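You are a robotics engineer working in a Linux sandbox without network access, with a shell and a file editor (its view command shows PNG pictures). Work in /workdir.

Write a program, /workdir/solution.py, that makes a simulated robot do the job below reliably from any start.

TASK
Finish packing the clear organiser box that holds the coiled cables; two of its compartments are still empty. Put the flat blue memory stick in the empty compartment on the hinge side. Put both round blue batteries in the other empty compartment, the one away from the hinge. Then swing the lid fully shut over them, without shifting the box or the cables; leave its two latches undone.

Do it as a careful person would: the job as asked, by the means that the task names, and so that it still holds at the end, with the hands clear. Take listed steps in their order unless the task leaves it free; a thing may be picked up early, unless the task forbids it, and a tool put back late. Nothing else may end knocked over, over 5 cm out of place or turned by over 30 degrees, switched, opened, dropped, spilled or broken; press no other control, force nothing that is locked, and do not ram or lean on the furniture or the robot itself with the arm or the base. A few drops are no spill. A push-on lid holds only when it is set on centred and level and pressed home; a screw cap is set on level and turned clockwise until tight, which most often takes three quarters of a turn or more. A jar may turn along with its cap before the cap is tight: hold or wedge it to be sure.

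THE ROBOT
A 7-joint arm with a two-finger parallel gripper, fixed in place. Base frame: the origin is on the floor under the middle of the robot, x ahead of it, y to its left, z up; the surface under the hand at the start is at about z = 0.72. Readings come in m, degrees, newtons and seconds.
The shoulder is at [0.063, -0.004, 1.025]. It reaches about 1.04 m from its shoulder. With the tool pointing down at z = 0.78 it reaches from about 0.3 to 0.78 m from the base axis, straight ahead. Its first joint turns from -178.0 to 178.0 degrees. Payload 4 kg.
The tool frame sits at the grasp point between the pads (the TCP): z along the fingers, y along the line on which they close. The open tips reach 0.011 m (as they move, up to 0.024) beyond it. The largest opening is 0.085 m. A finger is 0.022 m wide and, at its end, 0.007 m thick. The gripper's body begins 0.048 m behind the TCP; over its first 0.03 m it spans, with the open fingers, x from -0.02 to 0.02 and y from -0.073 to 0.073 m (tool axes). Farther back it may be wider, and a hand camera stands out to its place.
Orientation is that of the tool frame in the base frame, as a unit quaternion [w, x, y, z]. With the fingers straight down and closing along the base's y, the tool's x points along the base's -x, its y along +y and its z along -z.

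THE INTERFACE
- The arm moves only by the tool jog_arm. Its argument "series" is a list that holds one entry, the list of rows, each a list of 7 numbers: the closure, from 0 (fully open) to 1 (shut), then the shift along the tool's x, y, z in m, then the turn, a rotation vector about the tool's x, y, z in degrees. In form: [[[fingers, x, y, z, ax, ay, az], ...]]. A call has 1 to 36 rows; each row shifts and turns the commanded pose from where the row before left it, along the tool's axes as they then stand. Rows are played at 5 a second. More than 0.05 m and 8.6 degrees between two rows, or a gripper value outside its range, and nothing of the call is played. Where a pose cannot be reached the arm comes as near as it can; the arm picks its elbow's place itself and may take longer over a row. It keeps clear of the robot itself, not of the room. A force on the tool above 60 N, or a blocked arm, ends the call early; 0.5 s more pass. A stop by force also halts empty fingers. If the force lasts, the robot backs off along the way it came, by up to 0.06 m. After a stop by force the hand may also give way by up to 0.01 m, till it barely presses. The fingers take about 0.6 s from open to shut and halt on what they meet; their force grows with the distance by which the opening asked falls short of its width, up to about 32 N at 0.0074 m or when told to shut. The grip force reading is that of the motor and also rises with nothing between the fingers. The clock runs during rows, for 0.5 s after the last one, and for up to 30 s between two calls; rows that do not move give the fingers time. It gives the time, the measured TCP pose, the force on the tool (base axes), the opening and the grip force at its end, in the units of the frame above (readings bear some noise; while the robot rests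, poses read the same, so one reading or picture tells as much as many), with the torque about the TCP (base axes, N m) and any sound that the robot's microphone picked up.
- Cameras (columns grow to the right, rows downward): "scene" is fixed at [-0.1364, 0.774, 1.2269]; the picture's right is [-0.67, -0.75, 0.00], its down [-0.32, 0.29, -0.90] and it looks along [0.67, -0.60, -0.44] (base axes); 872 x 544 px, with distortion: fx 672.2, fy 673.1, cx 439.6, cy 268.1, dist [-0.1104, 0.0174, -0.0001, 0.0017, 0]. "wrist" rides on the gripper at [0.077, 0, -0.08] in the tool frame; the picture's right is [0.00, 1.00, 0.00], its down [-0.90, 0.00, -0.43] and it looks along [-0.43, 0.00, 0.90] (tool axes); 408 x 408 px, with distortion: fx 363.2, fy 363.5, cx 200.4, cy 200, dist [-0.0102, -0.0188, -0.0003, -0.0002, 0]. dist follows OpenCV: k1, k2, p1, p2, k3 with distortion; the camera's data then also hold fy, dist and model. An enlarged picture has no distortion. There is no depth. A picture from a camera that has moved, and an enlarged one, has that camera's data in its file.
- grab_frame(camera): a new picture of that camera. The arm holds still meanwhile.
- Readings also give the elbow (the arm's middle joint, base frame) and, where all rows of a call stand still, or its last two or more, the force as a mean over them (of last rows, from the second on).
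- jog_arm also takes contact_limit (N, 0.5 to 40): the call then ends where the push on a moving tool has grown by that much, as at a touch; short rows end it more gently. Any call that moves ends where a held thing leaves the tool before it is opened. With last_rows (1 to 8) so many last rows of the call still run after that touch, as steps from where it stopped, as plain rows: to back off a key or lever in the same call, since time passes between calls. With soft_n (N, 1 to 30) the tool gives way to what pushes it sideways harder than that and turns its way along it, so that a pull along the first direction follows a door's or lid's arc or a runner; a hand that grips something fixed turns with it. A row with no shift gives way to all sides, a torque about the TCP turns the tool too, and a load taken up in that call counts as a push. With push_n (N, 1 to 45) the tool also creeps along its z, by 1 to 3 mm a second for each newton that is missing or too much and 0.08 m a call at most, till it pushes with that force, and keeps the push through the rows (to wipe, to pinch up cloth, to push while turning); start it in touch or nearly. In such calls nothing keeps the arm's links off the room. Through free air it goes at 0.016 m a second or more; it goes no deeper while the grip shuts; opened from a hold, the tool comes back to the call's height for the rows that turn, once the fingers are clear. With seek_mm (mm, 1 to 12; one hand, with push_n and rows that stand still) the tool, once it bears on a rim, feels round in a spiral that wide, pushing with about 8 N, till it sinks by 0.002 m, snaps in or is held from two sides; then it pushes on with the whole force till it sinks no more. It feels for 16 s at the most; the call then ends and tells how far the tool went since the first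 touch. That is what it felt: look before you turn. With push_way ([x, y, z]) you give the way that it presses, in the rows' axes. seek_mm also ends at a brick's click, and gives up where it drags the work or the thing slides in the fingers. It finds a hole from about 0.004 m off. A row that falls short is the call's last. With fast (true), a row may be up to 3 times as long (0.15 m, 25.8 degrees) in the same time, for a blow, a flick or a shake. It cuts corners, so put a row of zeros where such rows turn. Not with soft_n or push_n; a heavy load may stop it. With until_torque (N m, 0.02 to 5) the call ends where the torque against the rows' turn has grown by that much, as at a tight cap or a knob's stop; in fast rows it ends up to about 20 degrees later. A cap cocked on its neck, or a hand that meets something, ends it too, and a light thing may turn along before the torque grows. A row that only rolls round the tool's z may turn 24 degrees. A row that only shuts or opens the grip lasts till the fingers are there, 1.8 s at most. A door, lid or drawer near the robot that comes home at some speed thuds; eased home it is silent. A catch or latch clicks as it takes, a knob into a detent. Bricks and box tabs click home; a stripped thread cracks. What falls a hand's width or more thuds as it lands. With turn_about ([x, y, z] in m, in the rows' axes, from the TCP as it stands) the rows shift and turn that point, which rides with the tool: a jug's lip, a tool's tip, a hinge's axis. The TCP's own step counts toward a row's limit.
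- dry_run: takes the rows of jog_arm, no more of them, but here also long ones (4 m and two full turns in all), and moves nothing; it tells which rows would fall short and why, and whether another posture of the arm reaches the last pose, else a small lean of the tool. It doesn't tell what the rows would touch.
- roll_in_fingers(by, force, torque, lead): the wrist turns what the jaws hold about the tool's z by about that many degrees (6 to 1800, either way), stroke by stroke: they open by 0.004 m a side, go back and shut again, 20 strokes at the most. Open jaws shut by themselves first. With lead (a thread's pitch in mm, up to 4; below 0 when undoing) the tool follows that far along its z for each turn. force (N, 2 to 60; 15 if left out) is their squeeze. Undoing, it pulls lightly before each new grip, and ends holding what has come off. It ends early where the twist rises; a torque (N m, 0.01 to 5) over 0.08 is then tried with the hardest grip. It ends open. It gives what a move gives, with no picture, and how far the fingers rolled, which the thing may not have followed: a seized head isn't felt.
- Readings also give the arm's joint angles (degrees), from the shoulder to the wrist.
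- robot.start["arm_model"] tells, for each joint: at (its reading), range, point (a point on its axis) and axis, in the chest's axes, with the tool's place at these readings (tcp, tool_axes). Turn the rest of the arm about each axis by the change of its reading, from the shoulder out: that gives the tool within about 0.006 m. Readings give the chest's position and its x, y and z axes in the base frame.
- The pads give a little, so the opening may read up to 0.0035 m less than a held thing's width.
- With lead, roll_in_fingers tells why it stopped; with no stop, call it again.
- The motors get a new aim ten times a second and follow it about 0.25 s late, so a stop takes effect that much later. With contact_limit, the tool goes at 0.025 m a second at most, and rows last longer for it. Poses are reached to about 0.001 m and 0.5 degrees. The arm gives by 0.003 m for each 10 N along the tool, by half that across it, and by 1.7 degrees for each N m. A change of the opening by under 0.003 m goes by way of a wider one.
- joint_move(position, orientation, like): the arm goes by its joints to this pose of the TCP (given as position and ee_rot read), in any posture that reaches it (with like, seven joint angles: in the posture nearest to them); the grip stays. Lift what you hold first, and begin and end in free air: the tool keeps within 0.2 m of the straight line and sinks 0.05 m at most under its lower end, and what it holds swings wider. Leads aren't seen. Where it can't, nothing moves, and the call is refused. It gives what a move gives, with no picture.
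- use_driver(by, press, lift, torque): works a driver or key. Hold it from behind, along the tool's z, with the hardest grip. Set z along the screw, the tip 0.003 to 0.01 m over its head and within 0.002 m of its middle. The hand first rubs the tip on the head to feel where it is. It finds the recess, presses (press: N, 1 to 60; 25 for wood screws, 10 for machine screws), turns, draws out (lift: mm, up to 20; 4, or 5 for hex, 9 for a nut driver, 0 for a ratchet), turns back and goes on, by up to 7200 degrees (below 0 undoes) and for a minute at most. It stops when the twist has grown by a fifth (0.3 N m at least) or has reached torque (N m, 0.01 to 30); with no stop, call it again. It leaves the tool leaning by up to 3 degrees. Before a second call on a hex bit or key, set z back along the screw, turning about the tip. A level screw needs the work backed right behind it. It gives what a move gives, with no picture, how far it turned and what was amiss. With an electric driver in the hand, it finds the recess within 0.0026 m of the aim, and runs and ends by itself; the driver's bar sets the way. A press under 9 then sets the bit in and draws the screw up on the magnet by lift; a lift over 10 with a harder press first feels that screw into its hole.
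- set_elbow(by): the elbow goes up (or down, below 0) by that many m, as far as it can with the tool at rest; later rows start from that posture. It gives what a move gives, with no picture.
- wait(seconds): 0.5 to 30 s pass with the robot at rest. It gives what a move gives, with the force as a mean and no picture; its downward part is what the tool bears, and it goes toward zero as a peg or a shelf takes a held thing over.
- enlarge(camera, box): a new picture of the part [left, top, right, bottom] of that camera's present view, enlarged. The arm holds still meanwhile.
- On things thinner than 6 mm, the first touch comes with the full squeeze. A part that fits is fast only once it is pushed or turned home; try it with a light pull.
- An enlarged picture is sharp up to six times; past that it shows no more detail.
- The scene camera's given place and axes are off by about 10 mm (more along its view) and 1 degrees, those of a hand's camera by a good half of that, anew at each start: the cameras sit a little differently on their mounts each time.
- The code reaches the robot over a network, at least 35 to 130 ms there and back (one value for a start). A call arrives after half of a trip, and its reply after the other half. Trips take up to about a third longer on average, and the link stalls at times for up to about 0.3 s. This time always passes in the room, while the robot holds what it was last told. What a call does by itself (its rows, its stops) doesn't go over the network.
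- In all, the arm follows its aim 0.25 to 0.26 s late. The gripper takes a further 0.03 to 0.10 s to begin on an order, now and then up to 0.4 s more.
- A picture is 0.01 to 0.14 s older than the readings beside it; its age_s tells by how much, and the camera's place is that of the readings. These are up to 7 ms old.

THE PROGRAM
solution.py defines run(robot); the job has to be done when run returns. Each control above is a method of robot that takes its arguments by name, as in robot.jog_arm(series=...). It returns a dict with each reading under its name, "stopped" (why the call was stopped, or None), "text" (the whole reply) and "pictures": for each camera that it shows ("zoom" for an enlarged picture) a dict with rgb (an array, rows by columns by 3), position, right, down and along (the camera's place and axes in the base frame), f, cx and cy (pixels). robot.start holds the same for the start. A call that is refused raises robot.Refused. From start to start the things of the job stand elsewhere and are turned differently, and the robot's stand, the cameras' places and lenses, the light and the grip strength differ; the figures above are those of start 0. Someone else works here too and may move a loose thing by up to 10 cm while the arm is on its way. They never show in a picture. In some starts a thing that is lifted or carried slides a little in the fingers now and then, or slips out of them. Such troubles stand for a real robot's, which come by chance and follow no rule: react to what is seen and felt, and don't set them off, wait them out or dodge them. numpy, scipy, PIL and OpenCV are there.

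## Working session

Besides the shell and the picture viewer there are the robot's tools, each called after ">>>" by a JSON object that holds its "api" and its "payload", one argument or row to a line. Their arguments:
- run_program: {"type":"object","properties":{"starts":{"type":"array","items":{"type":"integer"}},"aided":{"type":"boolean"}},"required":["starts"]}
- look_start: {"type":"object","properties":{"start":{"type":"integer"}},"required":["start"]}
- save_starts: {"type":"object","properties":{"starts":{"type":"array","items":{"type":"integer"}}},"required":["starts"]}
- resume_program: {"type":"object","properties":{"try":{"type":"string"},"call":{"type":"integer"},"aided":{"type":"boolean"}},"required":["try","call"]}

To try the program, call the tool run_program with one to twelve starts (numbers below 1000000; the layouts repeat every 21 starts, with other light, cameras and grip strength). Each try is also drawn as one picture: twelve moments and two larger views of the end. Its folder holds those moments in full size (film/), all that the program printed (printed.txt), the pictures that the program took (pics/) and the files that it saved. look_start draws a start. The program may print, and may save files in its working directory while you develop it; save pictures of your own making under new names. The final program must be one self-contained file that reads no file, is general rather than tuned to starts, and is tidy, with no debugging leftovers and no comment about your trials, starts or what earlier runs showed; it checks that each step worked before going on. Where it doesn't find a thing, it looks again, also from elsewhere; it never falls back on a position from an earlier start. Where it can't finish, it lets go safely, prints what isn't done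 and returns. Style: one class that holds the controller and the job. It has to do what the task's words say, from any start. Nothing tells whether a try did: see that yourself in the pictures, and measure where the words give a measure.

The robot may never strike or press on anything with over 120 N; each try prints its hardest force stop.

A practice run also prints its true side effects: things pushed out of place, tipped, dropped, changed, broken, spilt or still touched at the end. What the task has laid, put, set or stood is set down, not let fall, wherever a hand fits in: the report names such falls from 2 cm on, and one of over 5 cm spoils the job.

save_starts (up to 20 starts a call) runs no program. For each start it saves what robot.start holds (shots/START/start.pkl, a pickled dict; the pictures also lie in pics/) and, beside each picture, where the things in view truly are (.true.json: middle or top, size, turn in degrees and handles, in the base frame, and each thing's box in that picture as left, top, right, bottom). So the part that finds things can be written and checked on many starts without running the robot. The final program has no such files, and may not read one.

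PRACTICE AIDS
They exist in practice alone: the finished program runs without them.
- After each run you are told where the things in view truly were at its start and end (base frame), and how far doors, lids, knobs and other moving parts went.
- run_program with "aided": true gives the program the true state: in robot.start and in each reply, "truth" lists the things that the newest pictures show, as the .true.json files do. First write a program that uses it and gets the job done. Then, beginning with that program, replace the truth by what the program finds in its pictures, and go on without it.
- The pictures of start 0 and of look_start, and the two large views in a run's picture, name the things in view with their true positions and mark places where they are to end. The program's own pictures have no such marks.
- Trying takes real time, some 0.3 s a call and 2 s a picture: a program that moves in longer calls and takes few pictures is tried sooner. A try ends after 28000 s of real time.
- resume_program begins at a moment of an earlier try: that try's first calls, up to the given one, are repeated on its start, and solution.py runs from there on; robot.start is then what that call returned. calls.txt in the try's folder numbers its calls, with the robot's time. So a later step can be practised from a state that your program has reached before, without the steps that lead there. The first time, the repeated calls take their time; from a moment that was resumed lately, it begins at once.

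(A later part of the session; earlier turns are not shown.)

>>> {"api": "run_program", "payload": {
  "starts": [210,211,212,213,214,215,216,217,218,219,220]
}}

```text
start 210: the program ran to its end; ended at 320 s after 199 calls; force stops 0; side effects: none; picture: runs/034_start210/film.png
truly, at the start (base frame, m): usb stick middle [0.31, 0.378, 0.724], turned -145.0 degrees; organiser box back right compartment top [0.413, 0.501, 0.722], turned -45.0 degrees; aa battery middle [0.448, 0.305, 0.727], turned -39.0 degrees; organiser box front right compartment top [0.369, 0.457, 0.722], turned -45.0 degrees; aa battery middle [0.651, 0.091, 0.727], turned -74.0 degrees; organiser box lid middle [0.393, 0.576, 0.813], turned to 87.8 degrees (shut 0.0, open 200.0); marker pen middle [0.28, 0.321, 0.729], turned -45.0 degrees; coiled ivory cable small plug middle [0.311, 0.479, 0.733], turned -136.0 degrees
truly, at the end (base frame, m): usb stick middle [0.412, 0.504, 0.727], turned 4.0 degrees; organiser box back right compartment top [0.413, 0.501, 0.722], turned -45.0 degrees; aa battery middle [0.373, 0.459, 0.729], turned -47.0 degrees; organiser box front right compartment top [0.369, 0.457, 0.722], turned -45.0 degrees; aa battery middle [0.352, 0.441, 0.729], turned -45.0 degrees; organiser box lid middle [0.343, 0.526, 0.753], turned to -0.0 degrees (shut 0.0, open 200.0); right organiser box latch middle [0.331, 0.434, 0.75], turned to 88.0 degrees (shut 0.0, open 110.0); left organiser box latch middle [0.252, 0.513, 0.75], turned to 88.0 degrees (shut 0.0, open 110.0); coiled ivory cable small plug middle [0.311, 0.479, 0.733], turned -136.0 degrees; coiled ivory cable wide plug middle [0.339, 0.512, 0.734], turned -115.0 degrees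; back middle coiled white cable wide plug middle [0.375, 0.524, 0.741], turned 141.0 degrees; coiled ivory cable middle [0.319, 0.505, 0.727]; clear organiser box middle [0.342, 0.525, 0.733], turned -45.0 degrees; front left coiled white cable wide plug middle [0.262, 0.541, 0.734], turned 76.0 degrees; front left coiled white cable middle [0.277, 0.551, 0.727]; back left coiled white cable wide plug middle [0.328, 0.581, 0.734], turned 165.0 degrees
truly, parts that move: organiser box lid turns from 0 (shut) to 200 (open) degrees: 87.8 at the start, -0 to 87.8 on the way, -0 at the end; right organiser box latch turns from 0 (shut) to 110 (open) degrees: 88 at the start, 88 to 88 on the way, 88 at the end; left organiser box latch turns from 0 (shut) to 110 (open) degrees: 88 at the start, 88 to 88 on the way, 88 at the end; right bench drawer slides from 0 (shut) to 360 (open) mm: 0 at the start, 0 to 0 on the way, 0 at the end
The stick and both batteries are packed and the lid is shut.

start 211: the program ran to its end; ended at 346 s after 220 calls; force stops 0; side effects: none; picture: runs/034_start211/film.png
truly, at the start (base frame, m): usb stick middle [0.607, 0.372, 0.724], turned -152.0 degrees; organiser box back right compartment top [0.228, 0.547, 0.722], turned 0.0 degrees; aa battery middle [0.366, 0.404, 0.727], turned -161.0 degrees; organiser box front right compartment top [0.228, 0.484, 0.722], turned 0.0 degrees; aa battery middle [0.512, 0.429, 0.727], turned 33.0 degrees; organiser box lid middle [0.161, 0.585, 0.813], turned to 87.8 degrees (shut 0.0, open 200.0); front left coiled white cable wide plug middle [0.093, 0.468, 0.734], turned 120.0 degrees; coiled ivory cable small plug middle [0.169, 0.459, 0.736], turned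 -95.0 degrees; front left coiled white cable small plug middle [0.076, 0.499, 0.733], turned 122.0 degrees; front left coiled white cable middle [0.096, 0.485, 0.727]; coiled ivory cable wide plug middle [0.168, 0.502, 0.735], turned -70.0 degrees; coiled ivory cable middle [0.16, 0.483, 0.727]; back left coiled white cable small plug middle [0.08, 0.529, 0.737], turned -140.0 degrees; marker pen middle [0.261, 0.325, 0.729], turned 0.0 degrees; clear organiser box middle [0.161, 0.513, 0.733], turned 0.0 degrees; back left coiled white cable wide plug middle [0.109, 0.548, 0.737], turned -139.0 degrees
truly, at the end (base frame, m): usb stick middle [0.226, 0.548, 0.727], turned -134.0 degrees; organiser box back right compartment top [0.228, 0.547, 0.722], turned 0.0 degrees; aa battery middle [0.228, 0.492, 0.729], turned 178.0 degrees; organiser box front right compartment top [0.228, 0.484, 0.722], turned 0.0 degrees; aa battery middle [0.227, 0.47, 0.729], turned -2.0 degrees; organiser box lid middle [0.161, 0.515, 0.753], turned to -0.0 degrees (shut 0.0, open 200.0); right organiser box latch middle [0.217, 0.442, 0.75], turned to 88.0 degrees (shut 0.0, open 110.0); left organiser box latch middle [0.105, 0.442, 0.75], turned to 88.0 degrees (shut 0.0, open 110.0); coiled ivory cable small plug middle [0.169, 0.46, 0.735], turned -95.0 degrees; coiled ivory cable wide plug middle [0.168, 0.502, 0.735], turned -69.0 degrees; coiled ivory cable middle [0.16, 0.483, 0.727]; back middle coiled white cable wide plug middle [0.164, 0.534, 0.734], turned 131.0 degrees; clear organiser box middle [0.161, 0.514, 0.733], turned 0.0 degrees; front left coiled white cable wide plug middle [0.093, 0.468, 0.735], turned 120.0 degrees; front left coiled white cable middle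 [0.096, 0.485, 0.727]; back left coiled white cable wide plug middle [0.109, 0.549, 0.736], turned -139.0 degrees
truly, parts that move: organiser box lid turns from 0 (shut) to 200 (open) degrees: 87.8 at the start, -0 to 87.8 on the way, -0 at the end; right organiser box latch turns from 0 (shut) to 110 (open) degrees: 88 at the start, 88 to 88 on the way, 88 at the end; left organiser box latch turns from 0 (shut) to 110 (open) degrees: 88 at the start, 88 to 88 on the way, 88 at the end; right bench drawer slides from 0 (shut) to 360 (open) mm: 0 at the start, 0 to 0 on the way, 0 at the end
The stick and both batteries are packed and the lid is shut.

start 212: the program ran to its end; ended at 337 s after 208 calls; force stops 0; side effects: none; picture: runs/034_start212/film.png
truly, at the start (base frame, m): usb stick middle [0.597, 0.071, 0.724], turned 1.0 degrees; organiser box back right compartment top [0.547, 0.335, 0.722], turned -90.0 degrees; aa battery middle [0.662, 0.138, 0.727], turned -87.0 degrees; organiser box front right compartment top [0.484, 0.335, 0.722], turned -90.0 degrees; aa battery middle [0.425, 0.22, 0.727], turned 26.0 degrees; organiser box lid middle [0.585, 0.402, 0.813], turned to 87.7 degrees (shut 0.0, open 200.0); marker pen middle [0.325, 0.302, 0.729], turned -90.0 degrees
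truly, at the end (base frame, m): usb stick middle [0.545, 0.338, 0.727], turned 138.0 degrees; organiser box back right compartment top [0.544, 0.334, 0.722], turned -91.0 degrees; aa battery middle [0.472, 0.332, 0.729], turned -90.0 degrees; organiser box front right compartment top [0.481, 0.334, 0.722], turned -91.0 degrees; aa battery middle [0.486, 0.335, 0.729], turned 90.0 degrees; organiser box lid middle [0.513, 0.401, 0.753], turned to 0.0 degrees (shut 0.0, open 200.0); coiled ivory cable wide plug middle [0.501, 0.402, 0.747], turned -134.0 degrees; left organiser box latch middle [0.44, 0.458, 0.75], turned to 88.0 degrees (shut 0.0, open 110.0); right organiser box latch middle [0.439, 0.346, 0.75], turned to 88.0 degrees (shut 0.0, open 110.0); coiled ivory cable small plug middle [0.458, 0.393, 0.733], turned 176.0 degrees; coiled ivory cable middle [0.481, 0.402, 0.727]; back middle coiled white cable wide plug middle [0.532, 0.396, 0.734], turned 41.0 degrees; clear organiser box middle [0.512, 0.401, 0.733], turned -91.0 degrees; front left coiled white cable wide plug middle [0.467, 0.47, 0.734], turned 30.0 degrees; front left coiled white cable middle [0.485, 0.466, 0.727]; front left coiled white cable small plug middle [0.5, 0.486, 0.734], turned 28.0 degrees
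truly, parts that move: organiser box lid turns from 0 (shut) to 200 (open) degrees: 87.7 at the start, -0 to 88.4 on the way, 0 at the end; right organiser box latch turns from 0 (shut) to 110 (open) degrees: 88 at the start, 88 to 88 on the way, 88 at the end; left organiser box latch turns from 0 (shut) to 110 (open) degrees: 88 at the start, 88 to 88 on the way, 88 at the end; right bench drawer slides from 0 (shut) to 360 (open) mm: 0 at the start, 0 to 0 on the way, 0 at the end
The stick and both batteries are packed and the lid is shut.

start 213: the program ran to its end; ended at 391 s after 231 calls; force stops 0; side effects: none; picture: runs/034_start213/film.png
truly, at the start (base frame, m): usb stick middle [0.567, 0.332, 0.724], turned 74.0 degrees; organiser box back right compartment top [0.267, 0.459, 0.722], turned 0.0 degrees; aa battery middle [0.32, 0.309, 0.727], turned -24.0 degrees; organiser box front right compartment top [0.267, 0.396, 0.722], turned 0.0 degrees; aa battery middle [0.501, 0.534, 0.727], turned 43.0 degrees; organiser box lid middle [0.2, 0.497, 0.813], turned to 87.7 degrees (shut 0.0, open 200.0); right organiser box latch middle [0.256, 0.491, 0.887], turned to 88.0 degrees (shut 0.0, open 110.0); left organiser box latch middle [0.144, 0.491, 0.887], turned to 88.0 degrees (shut 0.0, open 110.0); coiled ivory cable small plug middle [0.21, 0.371, 0.734], turned -92.0 degrees; coiled ivory cable wide plug middle [0.206, 0.414, 0.734], turned -71.0 degrees; back middle coiled white cable wide plug middle [0.206, 0.445, 0.735], turned 132.0 degrees; coiled ivory cable middle [0.198, 0.395, 0.727]; clear organiser box middle [0.2, 0.425, 0.733], turned 0.0 degrees; back middle coiled white cable small plug middle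 [0.18, 0.47, 0.739], turned 132.0 degrees; front left coiled white cable wide plug middle [0.133, 0.38, 0.734], turned 122.0 degrees; back left coiled white cable wide plug middle [0.151, 0.455, 0.734], turned -151.0 degrees
truly, at the end (base frame, m): usb stick middle [0.265, 0.461, 0.727], turned 136.0 degrees; organiser box back right compartment top [0.267, 0.458, 0.722], turned 0.0 degrees; aa battery middle [0.269, 0.399, 0.729], turned -4.0 degrees; organiser box front right compartment top [0.267, 0.396, 0.722], turned 0.0 degrees; aa battery middle [0.266, 0.372, 0.729], turned -180.0 degrees; organiser box lid middle [0.2, 0.427, 0.753], turned to -0.0 degrees (shut 0.0, open 200.0); left organiser box latch middle [0.144, 0.353, 0.75], turned to 88.0 degrees (shut 0.0, open 110.0); right organiser box latch middle [0.256, 0.353, 0.75], turned to 88.0 degrees (shut 0.0, open 110.0); coiled ivory cable small plug middle [0.21, 0.371, 0.734], turned -92.0 degrees; coiled ivory cable wide plug middle [0.206, 0.414, 0.734], turned -71.0 degrees; coiled ivory cable middle [0.198, 0.394, 0.727]; back middle coiled white cable wide plug middle [0.206, 0.445, 0.735], turned 132.0 degrees; front left coiled white cable wide plug middle [0.133, 0.381, 0.734], turned 122.0 degrees; clear organiser box middle [0.2, 0.425, 0.733], turned 0.0 degrees; back middle coiled white cable small plug middle [0.18, 0.47, 0.738], turned 131.0 degrees; front left coiled white cable middle [0.135, 0.398, 0.727]
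truly, parts that move: organiser box lid turns from 0 (shut) to 200 (open) degrees: 87.7 at the start, -0 to 87.8 on the way, -0 at the end; right organiser box latch turns from 0 (shut) to 110 (open) degrees: 88 at the start, 88 to 88 on the way, 88 at the end; left organiser box latch turns from 0 (shut) to 110 (open) degrees: 88 at the start, 88 to 88 on the way, 88 at the end; right bench drawer slides from 0 (shut) to 360 (open) mm: 0 at the start, 0 to 0 on the way, 0 at the end
The stick and both batteries are packed and the lid is shut.

start 214: the program ran to its end; ended at 351 s after 204 calls; force stops 0; side effects: none; picture: runs/034_start214/film.png
truly, at the start (base frame, m): usb stick middle [0.224, 0.463, 0.724], turned 138.0 degrees; organiser box back right compartment top [0.084, 0.546, 0.722], turned 0.0 degrees; aa battery middle [0.236, 0.634, 0.727], turned -84.0 degrees; organiser box front right compartment top [0.084, 0.483, 0.722], turned 0.0 degrees; aa battery middle [0.489, 0.37, 0.727], turned 160.0 degrees; organiser box lid middle [0.017, 0.585, 0.813], turned to 87.9 degrees (shut 0.0, open 200.0); right organiser box latch middle [0.073, 0.579, 0.887], turned to 88.0 degrees (shut 0.0, open 110.0); front left coiled white cable wide plug middle [-0.051, 0.468, 0.734], turned 121.0 degrees; coiled ivory cable small plug middle [0.027, 0.459, 0.734], turned -93.0 degrees; front left coiled white cable small plug middle [-0.068, 0.501, 0.734], turned 119.0 degrees; front left coiled white cable middle [-0.048, 0.485, 0.727]; coiled ivory cable wide plug middle [0.022, 0.501, 0.734], turned -69.0 degrees; coiled ivory cable middle [0.014, 0.482, 0.727]; back left coiled white cable small plug middle [-0.063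, 0.529, 0.733], turned -136.0 degrees; clear organiser box middle [0.017, 0.513, 0.733], turned 0.0 degrees; back left coiled white cable wide plug middle [-0.032, 0.543, 0.734], turned -151.0 degrees
truly, at the end (base frame, m): usb stick middle [0.087, 0.546, 0.727], turned 133.0 degrees; organiser box back right compartment top [0.084, 0.547, 0.722], turned 0.0 degrees; aa battery middle [0.083, 0.496, 0.729], turned -2.0 degrees; organiser box front right compartment top [0.084, 0.484, 0.722], turned 0.0 degrees; aa battery middle [0.082, 0.473, 0.729], turned 179.0 degrees; organiser box lid middle [0.017, 0.515, 0.753], turned to -0.0 degrees (shut 0.0, open 200.0); right organiser box latch middle [0.073, 0.442, 0.75], turned to 88.0 degrees (shut 0.0, open 110.0); left organiser box latch middle [-0.039, 0.442, 0.75], turned to 88.0 degrees (shut 0.0, open 110.0); coiled ivory cable small plug middle [0.027, 0.459, 0.734], turned -93.0 degrees; coiled ivory cable wide plug middle [0.022, 0.502, 0.734], turned -69.0 degrees; coiled ivory cable middle [0.014, 0.482, 0.727]; back middle coiled white cable wide plug middle [0.025, 0.534, 0.734], turned 134.0 degrees; clear organiser box middle [0.017, 0.514, 0.733], turned 0.0 degrees; front left coiled white cable wide plug middle [-0.051, 0.469, 0.734], turned 122.0 degrees; back middle coiled white cable small plug middle [-0.002, 0.559, 0.741], turned 130.0 degrees; front left coiled white cable middle [-0.048, 0.486, 0.727]
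truly, parts that move: organiser box lid turns from 0 (shut) to 200 (open) degrees: 87.9 at the start, -0 to 88.1 on the way, -0 at the end; right organiser box latch turns from 0 (shut) to 110 (open) degrees: 88 at the start, 88 to 88 on the way, 88 at the end; left organiser box latch turns from 0 (shut) to 110 (open) degrees: 88 at the start, 88 to 88 on the way, 88 at the end; right bench drawer slides from 0 (shut) to 360 (open) mm: 0 at the start, 0 to 0 on the way, 0 at the end
The stick and both batteries are packed and the lid is shut.

start 215: the program ran to its end; ended at 319 s after 200 calls; force stops 0; side effects: none; picture: runs/034_start215/film.png
truly, at the start (base frame, m): usb stick middle [0.417, 0.361, 0.724], turned -131.0 degrees; organiser box back right compartment top [0.123, 0.596, 0.722], turned 0.0 degrees; aa battery middle [0.122, 0.683, 0.727], turned -84.0 degrees; organiser box front right compartment top [0.123, 0.533, 0.722], turned 0.0 degrees; aa battery middle [0.49, 0.352, 0.727], turned -76.0 degrees; organiser box lid middle [0.056, 0.635, 0.813], turned to 87.9 degrees (shut 0.0, open 200.0); right organiser box latch middle [0.112, 0.629, 0.887], turned to 88.0 degrees (shut 0.0, open 110.0); marker pen middle [0.156, 0.375, 0.729], turned 0.0 degrees; left organiser box latch middle [0.0, 0.629, 0.887], turned to 88.0 degrees (shut 0.0, open 110.0); coiled ivory cable small plug middle [0.066, 0.509, 0.734], turned -92.0 degrees; coiled ivory cable middle [0.053, 0.532, 0.727]; coiled ivory cable wide plug middle [0.061, 0.551, 0.734], turned -68.0 degrees
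truly, at the end (base frame, m): usb stick middle [0.122, 0.596, 0.727], turned 132.0 degrees; organiser box back right compartment top [0.123, 0.597, 0.722], turned 0.0 degrees; aa battery middle [0.123, 0.543, 0.729], turned 2.0 degrees; organiser box front right compartment top [0.123, 0.534, 0.722], turned 0.0 degrees; aa battery middle [0.128, 0.515, 0.729], turned 0.0 degrees; organiser box lid middle [0.056, 0.565, 0.753], turned to -0.0 degrees (shut 0.0, open 200.0); right organiser box latch middle [0.112, 0.491, 0.75], turned to 88.0 degrees (shut 0.0, open 110.0); left organiser box latch middle [0.0, 0.491, 0.75], turned to 88.0 degrees (shut 0.0, open 110.0); coiled ivory cable small plug middle [0.066, 0.509, 0.734], turned -92.0 degrees; coiled ivory cable wide plug middle [0.061, 0.551, 0.734], turned -68.0 degrees; coiled ivory cable middle [0.053, 0.532, 0.727]; back middle coiled white cable wide plug middle [0.062, 0.583, 0.734], turned 131.0 degrees; clear organiser box middle [0.056, 0.563, 0.733], turned 0.0 degrees; front left coiled white cable wide plug middle [-0.012, 0.519, 0.734], turned 122.0 degrees; back middle coiled white cable small plug middle [0.037, 0.61, 0.74], turned 127.0 degrees; front left coiled white cable middle [-0.009, 0.536, 0.727]
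truly, parts that move: organiser box lid turns from 0 (shut) to 200 (open) degrees: 87.9 at the start, -0 to 87.9 on the way, -0 at the end; right organiser box latch turns from 0 (shut) to 110 (open) degrees: 88 at the start, 88 to 88 on the way, 88 at the end; left organiser box latch turns from 0 (shut) to 110 (open) degrees: 88 at the start, 88 to 88 on the way, 88 at the end
The stick and both batteries are packed and the lid is shut.

start 216: the program ran to its end; ended at 338 s after 222 calls; force stops 0; side effects: none; picture: runs/034_start216/film.png
truly, at the start (base frame, m): usb stick middle [0.639, 0.359, 0.724], turned -139.0 degrees; organiser box back right compartment top [0.267, 0.527, 0.722], turned 0.0 degrees; aa battery middle [0.353, 0.378, 0.727], turned -129.0 degrees; organiser box front right compartment top [0.267, 0.464, 0.722], turned 0.0 degrees; aa battery middle [0.585, 0.561, 0.727], turned -118.0 degrees; organiser box lid middle [0.2, 0.565, 0.813], turned to 87.7 degrees (shut 0.0, open 200.0); marker pen middle [0.3, 0.305, 0.729], turned 0.0 degrees
truly, at the end (base frame, m): usb stick middle [0.264, 0.53, 0.727], turned -143.0 degrees; organiser box back right compartment top [0.267, 0.527, 0.722], turned 0.0 degrees; aa battery middle [0.266, 0.468, 0.729], turned 178.0 degrees; organiser box front right compartment top [0.267, 0.464, 0.722], turned 0.0 degrees; aa battery middle [0.264, 0.444, 0.729], turned 173.0 degrees; organiser box lid middle [0.2, 0.495, 0.753], turned to -0.0 degrees (shut 0.0, open 200.0); left organiser box latch middle [0.144, 0.422, 0.75], turned to 88.0 degrees (shut 0.0, open 110.0); right organiser box latch middle [0.256, 0.422, 0.75], turned to 88.0 degrees (shut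 0.0, open 110.0); coiled ivory cable small plug middle [0.209, 0.439, 0.735], turned -94.0 degrees; coiled ivory cable wide plug middle [0.205, 0.481, 0.734], turned -67.0 degrees; coiled ivory cable middle [0.198, 0.463, 0.727]; back middle coiled white cable wide plug middle [0.203, 0.513, 0.734], turned 130.0 degrees; front left coiled white cable wide plug middle [0.133, 0.449, 0.734], turned 124.0 degrees; clear organiser box middle [0.2, 0.493, 0.733], turned 0.0 degrees; front left coiled white cable middle [0.135, 0.466, 0.727]; back left coiled white cable wide plug middle [0.148, 0.528, 0.738], turned -140.0 degrees
truly, parts that move: organiser box lid turns from 0 (shut) to 200 (open) degrees: 87.7 at the start, -0 to 87.8 on the way, -0 at the end; right organiser box latch turns from 0 (shut) to 110 (open) degrees: 88 at the start, 88 to 88 on the way, 88 at the end; left organiser box latch turns from 0 (shut) to 110 (open) degrees: 88 at the start, 88 to 88 on the way, 88 at the end
The stick and both batteries are packed and the lid is shut.

start 217: the program ran to its end; ended at 389 s after 248 calls; force stops 0; side effects: none; picture: runs/034_start217/film.png
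truly, at the start (base frame, m): usb stick middle [0.49, 0.55, 0.724], turned 3.0 degrees; organiser box back right compartment top [0.217, 0.598, 0.722], turned 0.0 degrees; aa battery middle [0.356, 0.531, 0.727], turned -27.0 degrees; organiser box front right compartment top [0.217, 0.536, 0.722], turned 0.0 degrees; aa battery middle [0.586, 0.468, 0.727], turned 51.0 degrees; organiser box lid middle [0.15, 0.637, 0.813], turned to 87.9 degrees (shut 0.0, open 200.0); marker pen middle [0.25, 0.377, 0.729], turned 0.0 degrees; coiled ivory cable small plug middle [0.161, 0.511, 0.735], turned -92.0 degrees; coiled ivory cable wide plug middle [0.156, 0.553, 0.734], turned -68.0 degrees; coiled ivory cable middle [0.147, 0.534, 0.727]
truly, at the end (base frame, m): usb stick middle [0.214, 0.597, 0.727], turned 44.0 degrees; organiser box back right compartment top [0.217, 0.599, 0.722], turned 0.0 degrees; aa battery middle [0.217, 0.548, 0.729], turned -3.0 degrees; organiser box front right compartment top [0.217, 0.536, 0.722], turned 0.0 degrees; aa battery middle [0.217, 0.53, 0.729], turned -5.0 degrees; organiser box lid middle [0.15, 0.567, 0.753], turned to -0.0 degrees (shut 0.0, open 200.0); left organiser box latch middle [0.094, 0.494, 0.75], turned to 88.0 degrees (shut 0.0, open 110.0); right organiser box latch middle [0.206, 0.494, 0.75], turned to 88.0 degrees (shut 0.0, open 110.0); coiled ivory cable small plug middle [0.161, 0.511, 0.735], turned -92.0 degrees; coiled ivory cable wide plug middle [0.156, 0.553, 0.734], turned -67.0 degrees; coiled ivory cable middle [0.147, 0.534, 0.727]; back middle coiled white cable wide plug middle [0.157, 0.586, 0.735], turned 133.0 degrees; clear organiser box middle [0.15, 0.565, 0.733], turned 0.0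 degrees; front left coiled white cable wide plug middle [0.082, 0.521, 0.734], turned 123.0 degrees; back middle coiled white cable small plug middle [0.131, 0.611, 0.737], turned 129.0 degrees; front left coiled white cable middle [0.085, 0.538, 0.727]
truly, parts that move: organiser box lid turns from 0 (shut) to 200 (open) degrees: 87.9 at the start, -0 to 88 on the way, -0 at the end; left organiser box latch turns from 0 (shut) to 110 (open) degrees: 88 at the start, 88 to 88 on the way, 88 at the end; right organiser box latch turns from 0 (shut) to 110 (open) degrees: 88 at the start, 88 to 88 on the way, 88 at the end; right bench drawer slides from 0 (shut) to 360 (open) mm: 0 at the start, 0 to 0 on the way, 0 at the end
The stick and both batteries are packed and the lid is shut.

start 218: the program ran to its end; ended at 351 s after 226 calls; force stops 0; side effects: none; picture: runs/034_start218/film.png
truly, at the start (base frame, m): usb stick middle [0.285, 0.392, 0.724], turned 79.0 degrees; organiser box back right compartment top [0.267, 0.56, 0.722], turned 0.0 degrees; aa battery middle [0.386, 0.438, 0.727], turned 163.0 degrees; organiser box front right compartment top [0.267, 0.497, 0.722], turned 0.0 degrees; aa battery middle [0.725, 0.515, 0.727], turned -147.0 degrees; organiser box lid middle [0.2, 0.598, 0.813], turned to 87.6 degrees (shut 0.0, open 200.0); left organiser box latch middle [0.144, 0.592, 0.887], turned to 88.0 degrees (shut 0.0, open 110.0); front left coiled white cable wide plug middle [0.133, 0.481, 0.733], turned 121.0 degrees; front left coiled white cable small plug middle [0.116, 0.519, 0.734], turned 106.0 degrees; front left coiled white cable middle [0.135, 0.499, 0.727]; back left coiled white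 cable small plug middle [0.12, 0.542, 0.734], turned -137.0 degrees
truly, at the end (base frame, m): usb stick middle [0.268, 0.562, 0.727], turned -46.0 degrees; organiser box back right compartment top [0.267, 0.56, 0.722], turned 0.0 degrees; aa battery middle [0.269, 0.504, 0.729], turned 176.0 degrees; organiser box front right compartment top [0.267, 0.497, 0.722], turned 0.0 degrees; aa battery middle [0.264, 0.475, 0.729], turned 176.0 degrees; organiser box lid middle [0.2, 0.528, 0.753], turned to -0.0 degrees (shut 0.0, open 200.0); left organiser box latch middle [0.145, 0.455, 0.75], turned to 88.0 degrees (shut 0.0, open 110.0); right organiser box latch middle [0.257, 0.455, 0.75], turned to 88.0 degrees (shut 0.0, open 110.0); coiled ivory cable small plug middle [0.212, 0.472, 0.733], turned -90.0 degrees; coiled ivory cable wide plug middle [0.206, 0.515, 0.734], turned -69.0 degrees; coiled ivory cable middle [0.198, 0.496, 0.727]; back middle coiled white cable wide plug middle [0.205, 0.546, 0.734], turned 131.0 degrees; clear organiser box middle [0.2, 0.527, 0.733], turned 0.0 degrees; front left coiled white cable wide plug middle [0.133, 0.482, 0.733], turned 121.0 degrees; back middle coiled white cable small plug middle [0.181, 0.57, 0.738], turned 134.0 degrees; front left coiled white cable middle [0.135, 0.499, 0.727]
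truly, parts that move: organiser box lid turns from 0 (shut) to 200 (open) degrees: 87.6 at the start, -0 to 87.6 on the way, -0 at the end; left organiser box latch turns from 0 (shut) to 110 (open) degrees: 88 at the start, 88 to 88 on the way, 88 at the end; right organiser box latch turns from 0 (shut) to 110 (open) degrees: 88 at the start, 88 to 88 on the way, 88 at the end; right bench drawer slides from 0 (shut) to 360 (open) mm: 0 at the start, 0 to 0 on the way, 0 at the end
The stick and both batteries are packed and the lid is shut.

start 219: the program ran to its end; ended at 347 s after 222 calls; force stops 0; side effects: none; picture: runs/034_start219/film.png
truly, at the start (base frame, m): usb stick middle [0.626, 0.295, 0.724], turned 176.0 degrees; organiser box back right compartment top [0.359, 0.596, 0.722], turned 0.0 degrees; aa battery middle [0.344, 0.441, 0.727], turned -113.0 degrees; organiser box front right compartment top [0.359, 0.534, 0.722], turned 0.0 degrees; aa battery middle [0.539, 0.445, 0.727], turned 3.0 degrees; organiser box lid middle [0.292, 0.635, 0.813], turned to 88.0 degrees (shut 0.0, open 200.0); marker pen middle [0.392, 0.375, 0.729], turned 0.0 degrees
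truly, at the end (base frame, m): usb stick middle [0.364, 0.597, 0.727], turned 137.0 degrees; organiser box back right compartment top [0.359, 0.597, 0.722], turned 0.0 degrees; aa battery middle [0.36, 0.538, 0.729], turned 179.0 degrees; organiser box front right compartment top [0.359, 0.534, 0.722], turned 0.0 degrees; aa battery middle [0.355, 0.514, 0.729], turned 174.0 degrees; organiser box lid middle [0.292, 0.565, 0.753], turned to -0.0 degrees (shut 0.0, open 200.0); right organiser box latch middle [0.348, 0.492, 0.75], turned to 88.0 degrees (shut 0.0, open 110.0); left organiser box latch middle [0.236, 0.492, 0.75], turned to 88.0 degrees (shut 0.0, open 110.0); coiled ivory cable small plug middle [0.302, 0.509, 0.735], turned -92.0 degrees; coiled ivory cable wide plug middle [0.296, 0.551, 0.734], turned -66.0 degrees; coiled ivory cable middle [0.289, 0.532, 0.727]; back middle coiled white cable wide plug middle [0.299, 0.584, 0.735], turned 134.0 degrees; clear organiser box middle [0.292, 0.564, 0.733], turned 0.0 degrees; front left coiled white cable wide plug middle [0.225, 0.52, 0.733], turned 125.0 degrees; back middle coiled white cable small plug middle [0.273, 0.611, 0.738], turned 127.0 degrees; front left coiled white cable middle [0.227, 0.536, 0.727]
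truly, parts that move: organiser box lid turns from 0 (shut) to 200 (open) degrees: 88 at the start, -0 to 88.1 on the way, -0 at the end; right organiser box latch turns from 0 (shut) to 110 (open) degrees: 88 at the start, 88 to 88 on the way, 88 at the end; left organiser box latch turns from 0 (shut) to 110 (open) degrees: 88 at the start, 88 to 88 on the way, 88 at the end; right bench drawer slides from 0 (shut) to 360 (open) mm: 0 at the start, 0 to 0 on the way, 0 at the end
The stick and both batteries are packed and the lid is shut.

start 220: the program ran to its end; ended at 330 s after 206 calls; force stops 0; side effects: none; picture: runs/034_start220/film.png
truly, at the start (base frame, m): usb stick middle [0.329, 0.29, 0.724], turned -177.0 degrees; organiser box back right compartment top [0.351, 0.546, 0.722], turned 0.0 degrees; aa battery middle [0.432, 0.586, 0.727], turned 61.0 degrees; organiser box front right compartment top [0.351, 0.483, 0.722], turned 0.0 degrees; aa battery middle [0.431, 0.45, 0.727], turned -85.0 degrees; organiser box lid middle [0.284, 0.585, 0.813], turned to 87.8 degrees (shut 0.0, open 200.0); marker pen middle [0.384, 0.325, 0.729], turned 0.0 degrees; coiled ivory cable small plug middle [0.295, 0.459, 0.734], turned -91.0 degrees; coiled ivory cable middle [0.281, 0.482, 0.727]; coiled ivory cable wide plug middle [0.29, 0.501, 0.734], turned -68.0 degrees; front left coiled white cable wide plug middle [0.216, 0.468, 0.734], turned 121.0 degrees
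truly, at the end (base frame, m): usb stick middle [0.349, 0.547, 0.727], turned 135.0 degrees; organiser box back right compartment top [0.351, 0.546, 0.722], turned 0.0 degrees; aa battery middle [0.353, 0.498, 0.729], turned 0.0 degrees; organiser box front right compartment top [0.351, 0.484, 0.722], turned 0.0 degrees; aa battery middle [0.35, 0.473, 0.729], turned -180.0 degrees; organiser box lid middle [0.284, 0.515, 0.753], turned to -0.0 degrees (shut 0.0, open 200.0); right organiser box latch middle [0.34, 0.441, 0.75], turned to 88.0 degrees (shut 0.0, open 110.0); left organiser box latch middle [0.228, 0.441, 0.75], turned to 88.0 degrees (shut 0.0, open 110.0); coiled ivory cable small plug middle [0.295, 0.459, 0.734], turned -91.0 degrees; coiled ivory cable wide plug middle [0.289, 0.501, 0.734], turned -68.0 degrees; coiled ivory cable middle [0.281, 0.482, 0.727]; back middle coiled white cable wide plug middle [0.291, 0.534, 0.735], turned 133.0 degrees; clear organiser box middle [0.284, 0.513, 0.733], turned 0.0 degrees; front left coiled white cable wide plug middle [0.216, 0.469, 0.734], turned 122.0 degrees; back middle coiled white cable small plug middle [0.265, 0.559, 0.741], turned 130.0 degrees; front left coiled white cable middle [0.219, 0.486, 0.727]
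truly, parts that move: organiser box lid turns from 0 (shut) to 200 (open) degrees: 87.8 at the start, -0 to 87.9 on the way, -0 at the end; right organiser box latch turns from 0 (shut) to 110 (open) degrees: 88 at the start, 88 to 88 on the way, 88 at the end; left organiser box latch turns from 0 (shut) to 110 (open) degrees: 88 at the start, 88 to 88 on the way, 88 at the end; right bench drawer slides from 0 (shut) to 360 (open) mm: 0 at the start, 0 to 0 on the way, 0 at the end
The stick and both batteries are packed and the lid is shut.
```

```bash
cd /workdir; ls runs/034_start217 runs/034_start217/film | tr '\n' ' '; grep -ciE "left the tool|stopped" runs/034_*/calls.txt | tr '\n' ' '; sed -n 60,64p runs/034_start217/calls.txt; ls runs/034_start217/pics | head -4
```

```text
runs/034_start217: calls.txt film film.png pics printed.txt solution.py  runs/034_start217/film: 00_0s.png 01_17s.png 02_41s.png 03_66s.png 04_86s.png 05_119s.png 06_143s.png 07_185s.png 08_219s.png 09_276s.png 10_328s.png 11_389s.png runs/034_start210/calls.txt:0 runs/034_start211/calls.txt:0 runs/034_start212/calls.txt:0 runs/034_start213/calls.txt:0 runs/034_start214/calls.txt:0 runs/034_start215/calls.txt:0 runs/034_start216/calls.txt:0 runs/034_start217/calls.txt:0 runs/034_start218/calls.txt:0 runs/034_start219/calls.txt:0 runs/034_start220/calls.txt:0 60 97.5 s jog_arm
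61 101.2 s jog_arm
62 102.7 s jog_arm
63 104.0 s jog_arm
64 105.6 s jog_arm
000_scene.json
000_scene.png
000_wrist.json
000_wrist.png
```

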